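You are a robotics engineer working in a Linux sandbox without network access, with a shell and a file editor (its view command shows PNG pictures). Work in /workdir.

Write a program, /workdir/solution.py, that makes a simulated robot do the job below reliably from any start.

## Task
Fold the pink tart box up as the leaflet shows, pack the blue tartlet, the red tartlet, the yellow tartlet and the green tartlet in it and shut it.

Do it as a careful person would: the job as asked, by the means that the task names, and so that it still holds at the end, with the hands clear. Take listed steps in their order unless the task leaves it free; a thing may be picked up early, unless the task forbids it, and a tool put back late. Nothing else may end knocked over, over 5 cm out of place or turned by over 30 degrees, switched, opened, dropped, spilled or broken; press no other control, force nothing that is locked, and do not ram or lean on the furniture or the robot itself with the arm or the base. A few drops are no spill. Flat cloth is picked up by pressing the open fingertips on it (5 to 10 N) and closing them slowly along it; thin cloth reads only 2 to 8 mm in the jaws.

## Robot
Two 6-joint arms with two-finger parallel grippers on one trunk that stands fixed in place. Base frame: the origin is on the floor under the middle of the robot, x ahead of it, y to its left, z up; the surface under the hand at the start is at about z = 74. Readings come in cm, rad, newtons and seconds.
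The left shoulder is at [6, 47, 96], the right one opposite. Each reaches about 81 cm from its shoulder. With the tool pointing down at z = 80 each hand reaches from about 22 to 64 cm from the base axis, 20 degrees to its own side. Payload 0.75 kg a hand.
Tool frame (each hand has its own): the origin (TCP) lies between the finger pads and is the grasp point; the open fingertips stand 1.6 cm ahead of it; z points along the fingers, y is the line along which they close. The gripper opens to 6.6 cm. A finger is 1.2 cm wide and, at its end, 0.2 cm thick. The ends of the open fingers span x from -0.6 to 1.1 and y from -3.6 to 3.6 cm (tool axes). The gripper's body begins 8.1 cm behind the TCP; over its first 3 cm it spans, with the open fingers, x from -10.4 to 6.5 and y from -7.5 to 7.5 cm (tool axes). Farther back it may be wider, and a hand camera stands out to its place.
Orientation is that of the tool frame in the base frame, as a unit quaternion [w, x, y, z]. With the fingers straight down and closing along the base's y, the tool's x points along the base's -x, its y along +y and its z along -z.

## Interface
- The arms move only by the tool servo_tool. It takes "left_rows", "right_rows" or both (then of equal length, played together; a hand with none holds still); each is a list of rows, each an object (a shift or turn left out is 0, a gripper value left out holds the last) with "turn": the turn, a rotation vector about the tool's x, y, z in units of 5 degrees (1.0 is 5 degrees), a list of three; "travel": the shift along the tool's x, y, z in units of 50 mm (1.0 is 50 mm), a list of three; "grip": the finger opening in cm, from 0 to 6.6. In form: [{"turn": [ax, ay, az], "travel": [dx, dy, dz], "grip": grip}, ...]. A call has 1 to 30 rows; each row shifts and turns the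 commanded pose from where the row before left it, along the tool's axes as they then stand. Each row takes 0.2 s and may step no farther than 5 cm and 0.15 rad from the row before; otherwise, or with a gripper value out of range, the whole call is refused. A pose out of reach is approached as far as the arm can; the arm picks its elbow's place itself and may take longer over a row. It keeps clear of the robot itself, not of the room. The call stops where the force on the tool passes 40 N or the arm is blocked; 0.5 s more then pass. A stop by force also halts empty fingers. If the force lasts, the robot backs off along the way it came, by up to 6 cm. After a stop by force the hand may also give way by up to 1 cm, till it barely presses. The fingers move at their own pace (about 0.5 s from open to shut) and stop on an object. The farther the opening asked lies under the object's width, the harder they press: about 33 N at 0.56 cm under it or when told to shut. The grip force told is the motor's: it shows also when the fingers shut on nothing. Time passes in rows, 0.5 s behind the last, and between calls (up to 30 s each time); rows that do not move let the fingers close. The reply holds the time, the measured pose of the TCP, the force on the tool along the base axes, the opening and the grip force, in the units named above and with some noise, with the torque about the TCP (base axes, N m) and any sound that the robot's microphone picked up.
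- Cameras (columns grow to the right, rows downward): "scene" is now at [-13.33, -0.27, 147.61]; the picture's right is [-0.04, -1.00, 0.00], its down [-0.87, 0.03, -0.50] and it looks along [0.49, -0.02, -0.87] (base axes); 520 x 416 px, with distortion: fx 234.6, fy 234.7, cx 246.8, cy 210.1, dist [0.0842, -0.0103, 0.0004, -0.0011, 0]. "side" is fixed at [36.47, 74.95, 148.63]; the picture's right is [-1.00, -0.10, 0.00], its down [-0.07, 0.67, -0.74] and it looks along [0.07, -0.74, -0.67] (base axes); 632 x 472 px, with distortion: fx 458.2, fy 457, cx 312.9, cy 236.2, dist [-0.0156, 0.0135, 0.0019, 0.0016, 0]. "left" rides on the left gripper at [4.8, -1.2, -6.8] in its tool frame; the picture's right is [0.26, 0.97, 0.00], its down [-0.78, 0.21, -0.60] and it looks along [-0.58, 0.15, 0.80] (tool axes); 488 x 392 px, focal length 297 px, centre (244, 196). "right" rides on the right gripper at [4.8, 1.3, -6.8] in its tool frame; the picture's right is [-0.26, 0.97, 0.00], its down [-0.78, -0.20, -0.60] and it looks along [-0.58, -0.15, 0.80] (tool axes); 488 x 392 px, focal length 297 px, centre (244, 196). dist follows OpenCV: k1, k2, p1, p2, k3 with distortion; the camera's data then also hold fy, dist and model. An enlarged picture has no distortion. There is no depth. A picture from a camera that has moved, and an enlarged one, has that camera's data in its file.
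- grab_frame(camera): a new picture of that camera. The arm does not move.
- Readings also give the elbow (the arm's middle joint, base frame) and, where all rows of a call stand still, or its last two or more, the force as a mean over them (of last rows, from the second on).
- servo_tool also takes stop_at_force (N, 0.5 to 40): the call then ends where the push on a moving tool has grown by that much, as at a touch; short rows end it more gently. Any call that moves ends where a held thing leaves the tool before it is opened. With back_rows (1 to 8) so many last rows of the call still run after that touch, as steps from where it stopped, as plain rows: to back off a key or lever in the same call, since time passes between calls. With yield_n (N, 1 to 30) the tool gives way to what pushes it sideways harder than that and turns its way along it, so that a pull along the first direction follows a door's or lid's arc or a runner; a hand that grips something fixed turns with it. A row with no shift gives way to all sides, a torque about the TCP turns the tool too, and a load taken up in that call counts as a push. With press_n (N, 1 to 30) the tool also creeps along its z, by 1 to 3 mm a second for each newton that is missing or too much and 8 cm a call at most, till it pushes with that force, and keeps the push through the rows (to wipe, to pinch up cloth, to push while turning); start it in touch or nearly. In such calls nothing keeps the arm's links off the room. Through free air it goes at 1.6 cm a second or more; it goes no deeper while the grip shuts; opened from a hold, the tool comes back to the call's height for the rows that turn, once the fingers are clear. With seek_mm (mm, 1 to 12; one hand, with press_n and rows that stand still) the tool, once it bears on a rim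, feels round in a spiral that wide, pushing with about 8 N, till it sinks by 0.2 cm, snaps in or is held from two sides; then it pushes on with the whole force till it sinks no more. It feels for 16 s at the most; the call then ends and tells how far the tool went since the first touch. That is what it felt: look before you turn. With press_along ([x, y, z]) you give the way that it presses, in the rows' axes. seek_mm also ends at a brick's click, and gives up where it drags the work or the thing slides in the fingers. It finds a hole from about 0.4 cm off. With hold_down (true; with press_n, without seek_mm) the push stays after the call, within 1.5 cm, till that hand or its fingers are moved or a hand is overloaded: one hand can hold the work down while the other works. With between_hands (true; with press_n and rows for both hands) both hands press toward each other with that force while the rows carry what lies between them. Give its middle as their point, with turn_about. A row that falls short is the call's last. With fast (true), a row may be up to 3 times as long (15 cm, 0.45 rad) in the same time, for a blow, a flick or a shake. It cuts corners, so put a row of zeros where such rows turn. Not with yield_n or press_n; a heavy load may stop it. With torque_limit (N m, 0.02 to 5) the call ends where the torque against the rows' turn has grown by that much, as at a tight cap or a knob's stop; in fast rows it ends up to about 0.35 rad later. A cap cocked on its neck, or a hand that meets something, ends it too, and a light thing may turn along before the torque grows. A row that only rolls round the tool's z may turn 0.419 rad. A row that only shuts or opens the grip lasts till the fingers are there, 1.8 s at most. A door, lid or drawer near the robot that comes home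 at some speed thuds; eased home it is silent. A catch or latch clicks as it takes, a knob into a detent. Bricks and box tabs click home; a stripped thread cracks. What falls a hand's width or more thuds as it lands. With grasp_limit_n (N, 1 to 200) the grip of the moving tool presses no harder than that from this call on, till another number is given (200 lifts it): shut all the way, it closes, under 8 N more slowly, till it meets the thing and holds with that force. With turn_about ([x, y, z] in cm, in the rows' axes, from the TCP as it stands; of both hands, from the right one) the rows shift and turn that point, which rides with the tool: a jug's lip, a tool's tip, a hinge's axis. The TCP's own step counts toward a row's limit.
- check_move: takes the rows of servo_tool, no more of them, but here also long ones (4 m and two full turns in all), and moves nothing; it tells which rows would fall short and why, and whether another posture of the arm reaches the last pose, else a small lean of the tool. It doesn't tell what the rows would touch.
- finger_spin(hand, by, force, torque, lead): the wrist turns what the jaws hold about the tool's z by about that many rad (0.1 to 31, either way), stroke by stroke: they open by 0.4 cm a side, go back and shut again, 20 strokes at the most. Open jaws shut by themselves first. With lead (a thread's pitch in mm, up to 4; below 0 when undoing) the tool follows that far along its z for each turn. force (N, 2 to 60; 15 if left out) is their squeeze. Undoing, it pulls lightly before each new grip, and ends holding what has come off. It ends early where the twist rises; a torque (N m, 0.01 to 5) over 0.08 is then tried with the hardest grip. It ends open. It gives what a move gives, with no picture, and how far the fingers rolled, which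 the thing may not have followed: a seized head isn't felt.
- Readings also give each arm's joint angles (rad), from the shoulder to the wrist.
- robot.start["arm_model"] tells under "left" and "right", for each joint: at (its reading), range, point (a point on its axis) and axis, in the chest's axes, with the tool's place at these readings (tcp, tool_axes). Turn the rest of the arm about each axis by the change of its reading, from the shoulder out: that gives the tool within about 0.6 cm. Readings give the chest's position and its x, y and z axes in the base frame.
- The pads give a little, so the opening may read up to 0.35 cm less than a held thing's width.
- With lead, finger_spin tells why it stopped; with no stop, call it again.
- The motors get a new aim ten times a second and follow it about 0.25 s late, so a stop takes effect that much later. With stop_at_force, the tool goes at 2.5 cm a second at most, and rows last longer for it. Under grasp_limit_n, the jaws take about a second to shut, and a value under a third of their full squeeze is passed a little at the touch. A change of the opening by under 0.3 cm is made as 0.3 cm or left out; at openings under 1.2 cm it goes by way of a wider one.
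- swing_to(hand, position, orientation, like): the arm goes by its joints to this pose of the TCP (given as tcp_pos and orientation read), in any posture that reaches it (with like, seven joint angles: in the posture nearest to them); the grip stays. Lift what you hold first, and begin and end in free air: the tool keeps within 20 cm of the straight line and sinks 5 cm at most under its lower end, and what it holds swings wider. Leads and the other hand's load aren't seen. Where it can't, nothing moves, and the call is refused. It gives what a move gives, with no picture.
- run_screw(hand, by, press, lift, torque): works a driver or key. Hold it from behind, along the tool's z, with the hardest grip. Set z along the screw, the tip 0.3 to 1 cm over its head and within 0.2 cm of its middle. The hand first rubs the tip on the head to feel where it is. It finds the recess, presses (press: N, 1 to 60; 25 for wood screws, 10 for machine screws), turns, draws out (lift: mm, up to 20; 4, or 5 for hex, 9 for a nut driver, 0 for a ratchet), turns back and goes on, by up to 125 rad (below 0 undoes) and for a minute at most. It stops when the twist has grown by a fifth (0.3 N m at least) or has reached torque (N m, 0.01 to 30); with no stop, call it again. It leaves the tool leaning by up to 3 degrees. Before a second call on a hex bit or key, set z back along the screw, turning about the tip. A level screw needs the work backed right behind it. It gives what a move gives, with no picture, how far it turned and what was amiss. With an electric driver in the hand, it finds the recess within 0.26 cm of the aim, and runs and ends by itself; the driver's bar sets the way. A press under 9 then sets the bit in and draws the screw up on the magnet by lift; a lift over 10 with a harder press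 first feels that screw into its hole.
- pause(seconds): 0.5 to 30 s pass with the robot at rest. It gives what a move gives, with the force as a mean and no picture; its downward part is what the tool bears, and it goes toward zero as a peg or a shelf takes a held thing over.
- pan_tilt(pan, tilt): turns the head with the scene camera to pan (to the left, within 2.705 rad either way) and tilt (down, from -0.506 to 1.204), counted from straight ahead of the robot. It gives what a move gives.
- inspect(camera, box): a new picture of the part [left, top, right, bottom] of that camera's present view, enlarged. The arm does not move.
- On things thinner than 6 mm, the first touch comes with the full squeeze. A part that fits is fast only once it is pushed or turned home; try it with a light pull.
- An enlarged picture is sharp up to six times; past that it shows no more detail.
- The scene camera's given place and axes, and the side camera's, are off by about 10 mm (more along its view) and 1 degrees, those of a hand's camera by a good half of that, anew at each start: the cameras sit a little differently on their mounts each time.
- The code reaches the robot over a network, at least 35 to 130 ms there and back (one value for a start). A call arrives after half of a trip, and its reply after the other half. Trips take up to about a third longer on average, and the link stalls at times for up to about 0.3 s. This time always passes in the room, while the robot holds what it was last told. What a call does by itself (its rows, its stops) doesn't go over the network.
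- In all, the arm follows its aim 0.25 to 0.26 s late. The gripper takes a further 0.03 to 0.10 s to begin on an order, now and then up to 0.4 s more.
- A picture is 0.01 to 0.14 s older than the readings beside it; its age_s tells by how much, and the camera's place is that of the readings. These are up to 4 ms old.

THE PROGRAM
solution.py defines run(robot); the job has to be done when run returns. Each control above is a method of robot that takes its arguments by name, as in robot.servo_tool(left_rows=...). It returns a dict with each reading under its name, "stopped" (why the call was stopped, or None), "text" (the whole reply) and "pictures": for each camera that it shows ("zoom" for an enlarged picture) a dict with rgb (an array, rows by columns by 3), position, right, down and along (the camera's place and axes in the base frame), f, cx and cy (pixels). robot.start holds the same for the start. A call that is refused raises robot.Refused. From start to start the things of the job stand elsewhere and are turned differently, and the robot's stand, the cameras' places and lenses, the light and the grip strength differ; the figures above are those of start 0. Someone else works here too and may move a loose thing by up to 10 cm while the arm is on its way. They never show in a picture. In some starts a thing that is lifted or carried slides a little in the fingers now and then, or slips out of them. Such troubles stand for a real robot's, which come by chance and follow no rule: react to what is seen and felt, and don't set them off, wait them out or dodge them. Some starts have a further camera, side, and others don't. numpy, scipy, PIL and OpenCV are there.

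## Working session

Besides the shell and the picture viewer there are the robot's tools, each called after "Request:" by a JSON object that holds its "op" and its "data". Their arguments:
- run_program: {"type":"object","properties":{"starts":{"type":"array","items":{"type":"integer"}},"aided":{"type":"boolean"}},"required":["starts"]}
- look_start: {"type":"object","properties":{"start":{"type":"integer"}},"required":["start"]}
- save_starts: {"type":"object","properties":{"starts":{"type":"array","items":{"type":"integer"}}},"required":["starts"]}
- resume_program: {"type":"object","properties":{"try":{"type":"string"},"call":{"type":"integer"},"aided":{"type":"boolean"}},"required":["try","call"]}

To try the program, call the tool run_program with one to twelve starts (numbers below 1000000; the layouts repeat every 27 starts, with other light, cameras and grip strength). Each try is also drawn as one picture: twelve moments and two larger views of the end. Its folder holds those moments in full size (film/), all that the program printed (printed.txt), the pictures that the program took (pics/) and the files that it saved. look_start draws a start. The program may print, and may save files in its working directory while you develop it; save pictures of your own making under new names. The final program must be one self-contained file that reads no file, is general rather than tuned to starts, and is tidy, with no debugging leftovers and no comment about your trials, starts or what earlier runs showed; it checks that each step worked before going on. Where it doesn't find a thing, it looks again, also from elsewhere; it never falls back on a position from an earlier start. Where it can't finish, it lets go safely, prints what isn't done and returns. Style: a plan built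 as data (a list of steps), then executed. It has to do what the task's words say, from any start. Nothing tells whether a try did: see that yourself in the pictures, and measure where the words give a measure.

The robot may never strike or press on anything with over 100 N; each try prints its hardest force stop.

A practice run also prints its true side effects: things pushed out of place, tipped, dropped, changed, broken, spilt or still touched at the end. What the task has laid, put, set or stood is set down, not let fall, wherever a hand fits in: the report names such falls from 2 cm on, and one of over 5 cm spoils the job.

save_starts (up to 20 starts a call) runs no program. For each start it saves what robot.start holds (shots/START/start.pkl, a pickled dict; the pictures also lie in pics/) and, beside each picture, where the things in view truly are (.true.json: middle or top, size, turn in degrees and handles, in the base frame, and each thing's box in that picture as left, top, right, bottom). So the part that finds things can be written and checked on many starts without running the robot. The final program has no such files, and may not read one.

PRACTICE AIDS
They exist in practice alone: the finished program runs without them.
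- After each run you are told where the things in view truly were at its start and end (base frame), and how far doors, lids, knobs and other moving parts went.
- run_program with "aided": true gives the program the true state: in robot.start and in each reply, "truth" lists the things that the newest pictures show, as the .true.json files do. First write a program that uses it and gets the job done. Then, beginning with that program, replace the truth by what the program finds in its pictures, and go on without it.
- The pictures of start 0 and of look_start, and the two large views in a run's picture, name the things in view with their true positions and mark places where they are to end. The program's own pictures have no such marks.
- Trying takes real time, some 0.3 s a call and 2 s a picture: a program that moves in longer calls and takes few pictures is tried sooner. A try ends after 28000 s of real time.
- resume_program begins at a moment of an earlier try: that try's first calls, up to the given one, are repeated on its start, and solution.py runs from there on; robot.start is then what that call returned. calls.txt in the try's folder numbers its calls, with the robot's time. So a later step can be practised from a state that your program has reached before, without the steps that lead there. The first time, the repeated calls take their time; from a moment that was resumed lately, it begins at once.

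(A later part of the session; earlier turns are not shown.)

```bash
cd /workdir && ls && wc -l fin/* && cat dev/build.sh
```

```text
__pycache__
dev
fin
keep
pics
runs
shots
snap
solution.py
start0
  311 fin/bench.py
  104 fin/box.py
   58 fin/calib.py
  240 fin/fold.py
    1 fin/head.py
  123 fin/kin.py
  116 fin/lid.py
  316 fin/pack.py
  141 fin/plan.py
  232 fin/rig.py
   41 fin/see.py
  111 fin/tart.py
  106 fin/track.py
 1900 total
#!/bin/bash
# build.sh [STOP]: with a number, a traced build that ends after that step; without, the final file
cd /workdir; { for f in head kin box see track tart rig calib bench fold lid pack plan; do cat fin/$f.py; [ $f = plan ] || { echo; [ $f = head ] || echo; }; done; if [ -n "$1" ]; then echo "STOP=$1"; cat dev/trace.py; fi; } > solution.py
python3 -m py_compile solution.py
```

```bash
cd /workdir && cat fin/head.py fin/kin.py fin/rig.py
```

```text
"""Folds the pink tart box up, packs four tartlets in it and shuts it. Lengths are in cm, forces in N."""
import re
from collections import namedtuple
from contextlib import suppress
from functools import partial
from itertools import product

import cv2
import numpy as np
from numpy.lib.stride_tricks import sliding_window_view
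from scipy.ndimage import gaussian_filter1d, map_coordinates
from scipy.optimize import least_squares
from scipy.spatial import cKDTree
from scipy.spatial.distance import cdist
from scipy.spatial.transform import Rotation

SIDE = {"left": 1.0, "right": -1.0}
X, Y, UP = np.eye(3)
TABLE = 74.0


def unit(v):
    v = np.asarray(v, float)
    return v / np.linalg.norm(v)


def rot(v):
    return cv2.Rodrigues(np.asarray(v, float))[0]


def rotvec(R):
    return Rotation.from_matrix(R).as_rotvec()


def frame(R=np.eye(3), p=(0, 0, 0)):
    T = np.eye(4)
    T[:3, :3], T[:3, 3] = R, p
    return T


def inv(T):
    return frame(T[:3, :3].T, -T[:3, :3].T @ T[:3, 3])


def apply(T, pts):
    return np.asarray(pts, float) @ T[:3, :3].T + T[:3, 3]


def wrap(a):
    return (a + np.pi) % (2 * np.pi) - np.pi


def rx(a):
    c, s = np.cos(a), np.sin(a)
    return np.array([[1, 0, 0], [0, c, -s], [0, s, c]])


def ry(a):
    c, s = np.cos(a), np.sin(a)
    return np.array([[c, 0, s], [0, 1, 0], [-s, 0, c]])


def rz(a):
    c, s = np.cos(a), np.sin(a)
    return np.array([[c, -s, 0], [s, c, 0], [0, 0, 1]])


class Kinematics:
    """Closed-form model of one arm: yaw, shoulder, elbow, forearm roll, wrist pitch, wrist roll."""
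    UPPER, BEND, FORE, HAND = 30.594, 0.1974, 30.0, 19.98
    LOW = np.array([-3.054, -1.815, 0.035, -3.054, -1.832, -3.054])
    HIGH = np.array([3.054, 1.221, 3.106, 3.054, 2.199, 3.054])

    def __init__(self, hand):
        self.s = -SIDE[hand]
        self.shoulder = np.array([6.0, 47.0 * SIDE[hand], 96.0])

    def chain(self, q):
        """Elbow, wrist and the tool's frame."""
        A = rz(self.s * q[0])
        elbow = self.shoulder + A @ ry(q[1] + self.BEND) @ [0, 0, self.UPPER]
        F = A @ ry(q[1] + q[2])
        wrist = elbow + F[:, 2] * self.FORE
        R = F @ rz(self.s * q[3]) @ ry(q[4]) @ rz(self.s * q[5])
        return elbow, wrist, frame(R, wrist + R[:, 2] * self.HAND)

    def fk(self, q):
        return self.chain(q)[2]

    def ik(self, T, near=None):
        """Joint angles for a tool frame, or None where the wrist is out of reach."""
        w = T[:3, 3] - T[:3, 2] * self.HAND - self.shoulder
        yaw, r, d = np.arctan2(w[1], w[0]), np.hypot(w[0], w[1]), np.linalg.norm(w)
        c = (d * d - self.UPPER ** 2 - self.FORE ** 2) / (2 * self.UPPER * self.FORE)
        if abs(c) > 1:
            return None
        fold = np.arccos(c)
        lean = np.arctan2(r, w[2]) - np.arctan2(self.FORE * np.sin(fold), self.UPPER + self.FORE * c)
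        q1, q2 = lean - self.BEND, fold + self.BEND
        W = (rz(yaw) @ ry(q1 + q2)).T @ T[:3, :3]
        a, b, g = np.arctan2(W[1, 2], W[0, 2]), np.arccos(np.clip(W[2, 2], -1, 1)), np.arctan2(W[2, 1], -W[2, 0])
        options = [np.array([self.s * yaw, q1, q2, self.s * a, b, self.s * g]),
                   np.array([self.s * yaw, q1, q2, self.s * wrap(a + np.pi), -b, self.s * wrap(g + np.pi)])]
        if near is None:
            return options[0]
        return min(options, key=lambda o: np.abs(o - near).sum() + 9 * np.any((o < self.LOW - 0.08) | (o > self.HIGH + 0.08)))

    def jacobian(self, q):
        T = self.fk(q)
        J = np.zeros((6, 6))
        for j in range(6):
            U = self.fk(q + 1e-5 * np.eye(6)[j])
            D = U[:3, :3] @ T[:3, :3].T
            J[:, j] = np.r_[U[:3, 3] - T[:3, 3], D[2, 1], D[0, 2], D[1, 0]] / 1e-5
        return J


def read_pose(reply, hand):
    w, x, y, z = reply[hand + "_orientation"]
    return frame(Rotation.from_quat([x, y, z, w]).as_matrix(), reply[hand + "_tcp_pos"])


def read_joints(reply, hand):
    return np.delete(np.array(reply[hand + "_joint angles"], float), 2)
TIP = 1.6
OPEN = 6.6


class Failed(Exception):
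    """A step that cannot be carried out."""


def delta(x):
    return frame(rot(x[3:]), x[:3])


def blend(A, B, t):
    return frame(A[:3, :3] @ rot(rotvec(A[:3, :3].T @ B[:3, :3]) * t), A[:3, 3] + (B[:3, 3] - A[:3, 3]) * t)


def shifted(T, v):
    return frame(T[:3, :3], T[:3, 3] + v)


class Goal:
    """Where a hand is to be: a pose or joint angles, the finger opening, the force it exerts, and the tool's point that counts."""

    def __init__(self, at=None, grip=None, push=(0, 0, 0), tip=(0, 0, TIP)):
        self.at, self.grip, self.push, self.tip = at, grip, np.array(push, float), np.array(tip, float)


class Arm:
    """One arm: its aim, the slack of its joints, and the errors of its readings."""
    SLACK = np.array([0.003, 0.019, 0.010, 0.004, 0.006, 0.003])
    SAG = np.array([0, -0.007, 0.001, 0, -0.003, 0])
    STIFF = np.array([43.0, 200.0, 210.0, 78.0, 37.0, 10.0])

    def __init__(self, hand, reply):
        self.hand, self.kin = hand, Kinematics(hand)
        self.offset = np.zeros(6)
        self.camera, self.mount = inv(read_pose(reply, hand)) @ camera_frame(reply["pictures"][hand]), np.eye(4)
        self.learnt = np.zeros((2, 6))
        self.grip = reply[hand + "_gripper_width"]
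        self.read(reply)
        self.command = self.kin.fk(self.q)
        self.restart()

    def read(self, reply):
        joints = read_joints(reply, self.hand)
        fine = self.kin.ik(read_pose(reply, self.hand), joints)
        self.q = fine if fine is not None and np.abs(fine - joints).max() < 0.01 else joints
        self.force = np.array(reply[self.hand + "_wrist_force"], float)
        self.width = reply[self.hand + "_gripper_width"]

    def restart(self):
        self.aim, self.way, self.push = self.q.copy(), np.zeros(6), np.zeros(3)

    def point(self):
        return self.aim, self.grip, self.push

    def pose(self):
        return self.kin.fk(self.q + self.offset)

    def goal(self):
        return self.kin.fk(self.aim + self.offset)

    def solve(self, T):
        """Joint angles that put the tool truly at T with the wrist bent downward, or None."""
        q = self.kin.ik(T)
        if q is None:
            return None
        q = q - self.offset
        return q if np.all(q > self.kin.LOW + [.05, .05, .3, .05, 1.93, .05]) and np.all(q < self.kin.HIGH - 0.05) else None

    def learn(self):
        """Corrects the slack of the joints that have come to rest in free air."""
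        miss = self.aim - self.q
        for side, way in enumerate((-1, 1)):
            self.learnt[side] = np.clip(self.learnt[side] + np.where(self.way * way > 0.9, miss, 0), -0.018, 0.018)
        self.way = np.where(np.abs(miss) > 0.001, np.sign(miss), self.way)

    def lead(self, q, grip, push):
        """The joint command for an aim: led by the slack the way that each joint moves, and by its give under the push."""
        self.way = np.clip(self.way + 12 * (q - self.aim) / self.SLACK, -1, 1)
        self.aim, self.grip, self.push = q, grip, push
        slack = self.way * self.SLACK + (self.learnt[0] * (1 - self.way) + self.learnt[1] * (1 + self.way)) / 2
        return self.kin.fk(q + self.SAG + slack + self.kin.jacobian(q)[:3].T @ push / 100 / self.STIFF)

    def parts(self, command):
        step = inv(self.command) @ command
        return int(max(np.linalg.norm(step[:3, 3]) / 4.8, np.linalg.norm(rotvec(step[:3, :3])) / 0.145)) + 1

    def rows(self, command, parts):
        rows, begin = [], self.command
        for i in range(1, parts + 1):
            pose = blend(begin, command, i / parts)
            step, self.command = inv(self.command) @ pose, pose
            rows.append({"travel": (step[:3, 3] / 5).tolist(), "turn": (np.degrees(rotvec(step[:3, :3])) / 5).tolist(),
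                         "grip": float(np.clip(self.grip, 0, OPEN))})
        return rows


class Rig:
    """Both arms, moved in true poses of the base frame, and the cameras."""

    def __init__(self, robot):
        self.robot, self.heard = robot, ""
        self.arm = {hand: Arm(hand, robot.start) for hand in SIDE}
        self.scene, self.scene_mount = robot.start["pictures"]["scene"], np.eye(4)

    def take(self, reply):
        self.heard += " ".join(line for line in reply["text"].split("\n") if line.startswith("heard"))
        for arm in self.arm.values():
            arm.read(reply)
        return reply

    def wait(self, seconds):
        self.take(self.robot.pause(seconds=seconds))

    def eye(self, picture):
        """The true frame of the camera that took a picture."""
        if "hand" not in picture:
            return picture["told"] @ self.scene_mount
        arm = self.arm[picture["hand"]]
        return arm.kin.fk(picture["q"] + arm.offset) @ arm.camera @ arm.mount

    def hand_picture(self, hand):
        arm = self.arm[hand]
        picture = dict(self.robot.grab_frame(camera=hand)["pictures"][hand], hand=hand)
        q = arm.kin.ik(camera_frame(picture) @ inv(arm.camera), arm.q)
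        picture["q"] = q if q is not None and np.abs(q - arm.q).max() < 0.02 else arm.q
        return dict(picture, frame=self.eye(picture))

    def scene_picture(self, points):
        """An enlarged picture from the head that takes in some points."""
        uv = project(self.scene, inv(camera_frame(self.scene)), points)[0]
        size = np.array(self.scene["rgb"].shape[1::-1])
        half = np.minimum((np.ptp(uv, axis=0) * 1.06 / size).max(), 1) * size / 2
        middle = np.clip((uv.min(0) + uv.max(0)) / 2, half, size - half)
        part = np.r_[middle - half, middle + half].astype(int).tolist()
        picture = dict(self.robot.inspect(camera="scene", box=part)["pictures"]["zoom"])
        picture["told"] = camera_frame(picture)
        return dict(picture, frame=self.eye(picture))

    def turn_head(self, pan, tilt):
        self.take(self.robot.pan_tilt(pan=pan, tilt=tilt))
        self.scene = self.robot.grab_frame(camera="scene")["pictures"]["scene"]

    def regain(self, hand):
        """Makes the place where a hand has got to its commanded pose, so that this is known again."""
        now = self.take(self.robot.pause(seconds=0.5))
        with suppress(self.robot.Refused):
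            self.take(self.robot.swing_to(hand=hand, position=now[hand + "_tcp_pos"], orientation=now[hand + "_orientation"],
                                          like=now[hand + "_joint angles"]))
        self.arm[hand].command = read_pose(now, hand)

    def play(self, paths, resumes=2, **options):
        """Runs one list of (joints, grip, push) for each hand, all of one length.
        Takes the move up again where it was only interrupted."""
        rows, due = {hand: [] for hand in paths}, []
        for k, points in enumerate(zip(*paths.values())):
            commands = {hand: self.arm[hand].lead(*point) for hand, point in zip(paths, points)}
            parts = max(self.arm[hand].parts(command) for hand, command in commands.items())
            due += [k] * parts
            for hand, command in commands.items():
                rows[hand] += self.arm[hand].rows(command, parts)
        for i in range(0, len(due), 30):
            reply = self.take(self.robot.servo_tool(**{hand + "_rows": rows[hand][i:i + 30] for hand in rows}, **options))
            stop, short = reply["stopped"], re.search(r"out of reach.*", reply["text"])
            if stop:
                for arm in self.arm.values():
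                    arm.command = arm.kin.fk(arm.q)
                slipped = re.search(r"row (\d+).*held thing left", stop)
                row = i + int(slipped[1]) - 1 if slipped else None
            elif short:
                for hand in paths:
                    self.regain(hand)
                row = min(i + 30, len(due)) - 1 if all(float(cm) < 1 for cm in re.findall(r"short by ([\d.]+) cm", short[0])) else None
            else:
                continue
            if row is None or not resumes:
                for hand in SIDE if stop else paths:
                    self.arm[hand].restart()
                raise Failed(f"a move was cut short: {stop or short[0]}")
            rest = {hand: path[due[row]:] for hand, path in paths.items()}
            idle = {hand: [arm.point()] * (due[-1] + 1 - due[row]) for hand, arm in self.arm.items()}
            return self.play({**idle, **rest}, resumes - 1, **options)

    def run(self, stages, speed=2.0, joints=False, rows=1, **options):
        """Goes through stages {hand: goal}, on straight lines or by the joints, each in so many rows at least."""
        hands = [hand for hand in SIDE if any(hand in stage for stage in stages)]
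        paths = {hand: [self.arm[hand].point()] for hand in hands}
        for stage in stages:
            n = rows
            while True:
                legs = {hand: self.leg(hand, paths[hand][-1], stage.get(hand), n, joints) for hand in hands}
                need = max(self.strain(hand, [paths[hand][-1]] + legs[hand], speed) for hand in hands)
                if need <= 1.001:
                    break
                n = max(n + 1, int(n * need))
                if n > 150:
                    raise Failed("a move passes a singular posture")
            for hand in hands:
                paths[hand] += legs[hand]
        self.play({hand: path[1:] for hand, path in paths.items()}, **options)

    def leg(self, hand, begin, goal, n, joints):
        arm, (q, grip, push) = self.arm[hand], begin
        if goal is None:
            return [begin] * n
        target, end_grip = q if goal.at is None else goal.at, grip if goal.grip is None else goal.grip
        start, points = arm.kin.fk(q + arm.offset), []
        end = target if target.ndim == 1 else arm.solve(target) if joints else None
        for i in range(1, n + 1):
            q = begin[0] + (end - begin[0]) * i / n if end is not None else arm.solve(blend(start, target, i / n))
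            if q is None:
                raise Failed(f"the {hand} arm does not reach {np.round(target[:3, 3])}")
            points.append((q, grip + (end_grip - grip) * i / n, push + (goal.push - push) * i / n))
        return points

    def strain(self, hand, path, speed):
        """The longest step of a path, as a share of what a row may do."""
        poses = [self.arm[hand].kin.fk(q) for q, _, _ in path]
        steps = [inv(a) @ b for a, b in zip(poses, poses[1:])]
        return max(max(np.linalg.norm(s[:3, 3]) for s in steps) / speed, max(np.linalg.norm(rotvec(s[:3, :3])) for s in steps) / 0.1,
                   np.abs(np.diff([q for q, _, _ in path], axis=0)).max() / 0.2)

    def settle(self, *hands, within=0.12):
        """Works off what is left between aim and reading, for hands in free air."""
        for _ in range(3):
            off = [h for h in hands if np.linalg.norm(self.arm[h].pose()[:3, 3] - self.arm[h].goal()[:3, 3]) > within]
            if not off:
                return
            for hand in off:
                self.arm[hand].learn()
            self.play({h: [self.arm[h].point()] for h in off})
```

```bash
cd /workdir && cat fin/fold.py
```

```text
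SET = 0.66


def leaning(end):
    """Stances with the wrist leant toward an end of the box, the fingers closing along x."""
    return [(0, end * lean, end * roll) for roll in (90, -90) for lean in (12, 20, 5, 25, 0, 30)]


def prying(bench, how, hinge, out, width, angle, short=0.0, down=0.0, squeeze=0.0):
    """The hand astride a flat panel, rocked by an angle over its inner fingertip; the outer one is short of the edge by so much."""
    R, grip = rot(np.cross(out, UP) * np.radians(angle - 3)) @ stance(*how), min(width + 1.5, OPEN)
    goal = bench.goal(R, hinge + out * (width + short - grip) + UP * MID, grip, -out, -UP * down)
    goal.grip -= squeeze
    return goal


def pry(bench, hand, how, hinge, out, width, angle=31):
    """Lifts a flat panel's edge: slides one fingertip up to it, bears on the other behind the hinge, and rocks the hand
    with a growing pinch."""
    at, arm, far = partial(prying, bench, how, hinge, out, width), bench.arm[hand], out[0] > 0
    down = 15 if far else 10.5

    def rocked(a):
        """At a far edge the pinch makes the arm yield toward its own side, which the aim makes up for."""
        goal = at(a, -0.25, down, 3)
        goal.at = shifted(goal.at, -Y * SIDE[hand] * far * (0.35 + a / 60))
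        return goal
    for hardest in (7.5, 10, 8.5):
        bench.hover(hand, at(0, 0.5))
        bench.run(hand, [at(0, 0.5), at(0, 0.5, 3), at(0, -0.25, 3), at(0, -0.25, down)], rows=3)
        for pinch, angles in ((3.5, [0] * 6 + [*np.linspace(0.5, 4, 8)]), (5.5, np.linspace(5, 11, 5)),
                              (hardest, np.linspace(13, angle, 10))):
            bench.run(hand, [rocked(a) for a in angles], grasp_limit_n=pinch)
        bench.rig.wait(5)
        held, eased = arm.width > width - 1.0, min(arm.width + 0.1, OPEN)
        bench.run(hand, [Goal(grip=eased, push=arm.push / 2), Goal(grip=eased, push=-UP), at(angle, 0.5, 1)], rows=3)
        bench.run(hand, [at(2, 0.5)], rows=3, grasp_limit_n=200)
        if held:
            return
        bench.rise(hand)
        bench.look()
    raise Failed("a panel's edge could not be lifted")


def sweeping(bench, how, hinge, out, width, angle, force=0.0):
    """The outer fingertip behind a panel that is raised by an angle."""
    along, normal = arc(out, angle), arc(out, angle + 90)
    if angle < 90:
        point = hinge + along * (width - min((90 - angle) / 45, 1)) - UP * 1.3 + out * MID
    else:
        point = hinge + along * (width - 1.3) - normal * MID
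    point[2] = max(point[2], 0.25)
    return bench.goal(stance(*how), point, width + 0.7, out, normal * force * min(angle / 90, 1))


def overbend(bench, name, rest):
    """The angle at which a panel has to be held for it to come to rest at another; a crease keeps the share SET of a bend."""
    now = bench.box.angle[name]
    again = name in bench.overbent and now > 45
    bench.overbent[name] = min(bench.overbent[name] + (rest - now) / SET if again else rest / SET + 18, 172)
    return bench.overbent[name]


def crease(bench, name, role, stances, places, rest, force):
    """Pries a flat panel up, takes it round its hinge, and holds it overbent till the crease has set."""
    hand, panel, now = getattr(bench, role), PANELS[name], bench.box.angle[name]
    out, width, angle = panel.out, panel.width, overbend(bench, name, rest)

    def clear(how, hinge):
        return bench.goal(stance(*how), hinge + arc(out, min(rest, 90)) * (width - 0.5) + out * 1.5, width + 0.7, out)

    def path(option):
        rock, *pose = option
        goals = [prying(bench, *pose, out, width, a) for a in np.linspace(0, rock, 4)]
        goals += [sweeping(bench, *pose, out, width, a) for a in (45, 90, 120, angle)]
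        return goals + [clear(*pose), raised(clear(*pose), 3), raised(goals[0], 10)]
    hinges = [panel.root + np.abs(np.cross(out, UP)) * along for along in places]
    rock, how, hinge = bench.choose(hand, path, [(rock, how, hinge) for rock in (32, 27) for hinge in hinges for how in stances], 0.5)
    at = partial(sweeping, bench, how, hinge, out, width, force=force)
    if now < 25:
        pry(bench, hand, how, hinge, out, width, rock)
        bench.expect({name: 13})
        bench.look()
        bench.run(hand, [at(15)], 0.5)
    else:
        bench.hover(hand, at(max(now - 30, 8)), 0.0, settle=False)
    bench.run(hand, [at(a) for a in np.r_[np.arange(max(21, now - 25), 90, 7.0), np.linspace(90, angle, 9)]])
    bench.insist(hand, at(angle), arc(out, angle + 90))
    bench.expect({name: rest})
    bench.run(hand, [at(a, force=0) for a in np.linspace(angle, rest + 10, 5)] + [clear(how, hinge)])
    bench.rise(hand)


def tuck(bench, way, end, rest):
    """Turns an ear in with the outer finger, then pinches it against its side till the crease has set."""
    hand, name, e, outward = getattr(bench, end), f"{way} {end} ear", ENDS[end], WAYS[way] * X
    root, now, angle = outward * 8.16 + [0, e * 7.82, 1.8], bench.box.angle[name], min(overbend(bench, name, rest), 160)

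    def along(a):
        return e * Y * np.cos(np.radians(a)) - outward * np.sin(np.radians(a))

    def turn(how, a, gap=0.0):
        point = root + along(a) * 4.3 - along(a + 90) * (MID + gap)
        return bench.goal(stance(*how), point, min(OPEN, 3.0 - min(a, 0) / 12), outward, along(a + 90) * max(a, 0) / 90, -e * Y)

    def pinch(how, a, gap=0.0):
        point = root + along(a) * 4.3 - along(a + 90) * (MID + gap)
        grip = min(OPEN, (root - point) @ outward + MID + max(135 - a, 0) / 25)
        return bench.goal(stance(*how), point, grip, -outward, corner=-e * Y)
    how = bench.choose(hand, lambda how: [turn(how, -45, 1.6), turn(how, 95), pinch(how, 28, 1.2), pinch(how, 90), pinch(how, angle)],
                       [(0, e * lean, e * 90) for lean in (24, 20)])
    turn, pinch = partial(turn, how), partial(pinch, how)
    if now < 45:
        bench.hover(hand, turn(-45, 1.6), 0.0, settle=False)
        bench.run(hand, [turn(-30, 1.0), turn(-15, 0.4)] + [turn(a) for a in range(0, 101, 10)], 0.9)
        bench.rig.wait(3)
        bench.run(hand, [turn(80), turn(60), turn(40), turn(35, 0.5)])
        bench.rise(hand, height=9.5)
    bench.hover(hand, pinch(28, 1.2), 0.0, 9.5 if now < 45 else 12.0)
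    bench.run(hand, [pinch(a) for a in np.linspace(45, angle, 15)])
    bench.rig.wait(9)
    bench.expect({name: rest})
    bench.run(hand, [pinch(a) for a in np.linspace(angle, 90, 5)] + [pinch(85, 1.0)])
    bench.rise(hand)


def inner_wall(wall, bend, reach):
    """A point of the inner wall, with the front wall raised by one angle and the inner wall bent from it by another."""
    top = wall + np.interp(bend, [0, 110, 180], [0, 18, 75])
    return np.array([0, -8.16, MID]) + arc(-Y, wall) * 5.7 + arc(-Y, top) * 0.67 + arc(-Y, wall + bend) * reach


def raise_front(bench):
    """Takes the inner wall by its faces, stands the front wall up by it, and holds it till the crease has set."""
    hand, panel = bench.front, PANELS["inner wall"]
    how = bench.choose(hand, lambda how: [prying(bench, how, panel.root, -Y, panel.width, a) for a in (0, 16, 31)],
                       [(x, 0, 0) for x in (0, -10, 10)])

    def lift(wall, bend, lap, grip):
        point = inner_wall(wall, bend, panel.width - min((90 - wall - bend) / 45, 1)) - UP * lap - Y * MID
        point[2] = max(point[2], 0.25)
        return bench.goal(stance(*how), point, grip, -Y)

    def carry(wall, bend, grip, force):
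        return bench.goal(stance(how[0], wall + bend - 90, how[2]), inner_wall(wall, bend, 2.9), grip, push=Y * force)
    if bench.box.angle["front wall"] + bench.box.angle["inner wall"] < 25:
        pry(bench, hand, how, panel.root, -Y, panel.width)
    else:
        bench.hover(hand, lift(0, 5, 1.3, OPEN), 0.0, settle=False)
    bench.run(hand, [lift(0, 15, 1.3, 6.0)], 0.5)
    bench.run(hand, through(lift, (0, 15, 1.3, 6.0), (0, 35, 1.3, 5.0), (3, 60, 1.6, 3.5), (10, 80, 2.4, 1.6), n=5), 0.6)
    bench.run(hand, [carry(10, 80, 0, 1)], rows=4)
    bench.run(hand, through(carry, (10, 80, 0, 1), (50, 42, 0, 2), (86, 10, 0, 2), n=7))
    bench.rig.wait(8)
    bench.expect({"front wall": 49, "inner wall": 28})
    bench.run(hand, through(carry, (86, 10, 0, 2), (55, 22, 0, 0), (55, 22, 3, 0)))
    bench.run(hand, [Goal(bench.arm[hand].goal() @ frame(p=[0, 0, -4.5]))])
    bench.rise(hand, height=16.0)


def roll_over(bench):
    """Curls the inner wall over the ears with one finger while the other backs the front wall, and pinches it."""
    hand, x, now = bench.front, 3.5, bench.box.angle

    def at(wall, bend, lean, slack):
        normal = arc(-Y, wall + bend + 90)
        point = inner_wall(wall, bend, 3.7) - normal * (MID + 0.2 * (wall + bend < 150)) + X * x
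        grip = min(OPEN, max(point[1] + 8.16 + MID, 0.95) / np.cos(np.radians(lean)) + slack)
        return bench.goal(stance(0, -lean, 0), point, grip, Y, normal * min(bend, 100, 200 - bend) / 40)

    def backing(wall):
        return bench.goal(stance(0, -50, 0), [x, -8.16, MID] + arc(-Y, wall) * 4.5 - arc(-Y, wall + 90) * MID, OPEN, -Y, Y * wall / 45)
    if now["wall top"] + now["inner wall"] < 55:
        keys = [(28, 10, 35, 4), (51, 12, 35, 4), (72, 28, 35, 4), (86, 48, 35, 3), (90, 85, 32, 0.8), (90, 125, 24, 0.6)]
        path, above = [at(*keys[0])] + through(at, *keys[:4]) + through(at, *keys[3:], n=6), UP * 6 - Y
    else:
        keys = [(90, 80, 35, 0.1), (90, 125, 24, 0.2)]
        path, above = through(backing, [now["front wall"] - 8], [88], n=8) + [at(*keys[0])] + through(at, *keys, n=7), UP * 4 - Y * 5
    bench.choose(hand, lambda _: path[::3], [None])
    bench.hover(hand, Goal(shifted(path[0].at, bench.B[:3, :3] @ above), path[0].grip), 0.0, 15.0, settle=False)
    bench.run(hand, [Goal(path[0].at)])
    bench.run(hand, path[1:], 0.8)
    bench.expect({"front wall": 90, "wall top": 59, "inner wall": 121})
    bench.park(bench.back)
    bench.run(hand, through(at, keys[-1], (90, 150, 8, 0.6), (90, 165, 0, 0.3)), rows=2)
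    bench.run(hand, [bench.goal(stance(), [x, -7.82, 2.3], 0, push=-UP * 5)], rows=10)


def pressing(bench, how, y, up=0.0):
    """The shut fingers' ends on the wall top, their lower corner at y."""
    return bench.goal(stance(*how), [-5.5, y, 6.1 + up])


def press_top(bench, how, y):
    """Presses on the wall top while the pinch is eased, till the tabs click.
    Gives the side to which the fingers slid off, if they did."""
    hand, pincher = bench.back, bench.front
    bench.run(hand, [pressing(bench, how, y, 1.0)])
    bench.rig.settle(hand)
    bench.plant(hand, pressing(bench, how, y), 8)
    bench.run(pincher, [Goal(grip=0)], rows=3, grasp_limit_n=6)
    for reading, grip in ((20, 0), (25, 0), (30, 0), (32, 0), (32, 0.95), (33, 0.95), (33, 1.25), (33, 0)):
        tip = apply(inv(bench.B) @ bench.arm[hand].pose(), [0, 0, TIP])
        if "click" in bench.rig.heard:
            break
        if tip[2] < 5.4:
            return np.sign(tip[1] + 7.8)
        bench.bear(hand, reading)
        bench.run(pincher, [Goal(grip=grip)])
        bench.rig.wait(4)
    return 0


def lock_front(bench):
    """Rolls the inner wall over, and presses its top down till the tabs are heard to click into their slots."""
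    hand, pincher, bench.rig.heard = bench.back, bench.front, ""
    roll_over(bench)
    bench.look()
    y = (apply(inv(bench.B) @ bench.arm[pincher].pose(), [0, 0, TIP])[1] - 7.75) / 2 + 0.35

    def away(how):
        return Goal(shifted(pressing(bench, how, y, 5).at, bench.B[:3, :3] @ [-3, 3, 0]), 0)
    how = bench.choose(hand, lambda how: [pressing(bench, how, y), pressing(bench, how, y, 1.5), away(how)],
                       [(-30, 15, -90), (-30, 20, -90), (-35, 20, -90)])
    bench.travel(hand, away(how))
    for _ in range(3):
        slid = press_top(bench, how, y)
        if not slid:
            break
        bench.run(hand, [Goal(), raised(Goal(bench.arm[hand].pose()), 3.5)], rows=3)
        y -= 0.35 * slid
    bench.locked = "click" in bench.rig.heard
    if bench.locked:
        bench.expect({"wall top": 86, "inner wall": 94})
    bench.run(pincher, [Goal(grip=2.6 if bench.locked else OPEN)] * 3)
    bench.run(hand, [Goal(), pressing(bench, how, y, 1.5)], rows=3)
    bench.run(hand, [away(how)], 3.0)
    bench.run(pincher, [Goal(shifted(bench.arm[pincher].pose(), UP * 7))], grasp_limit_n=200)
    bench.park(hand)
    bench.park(pincher)
```

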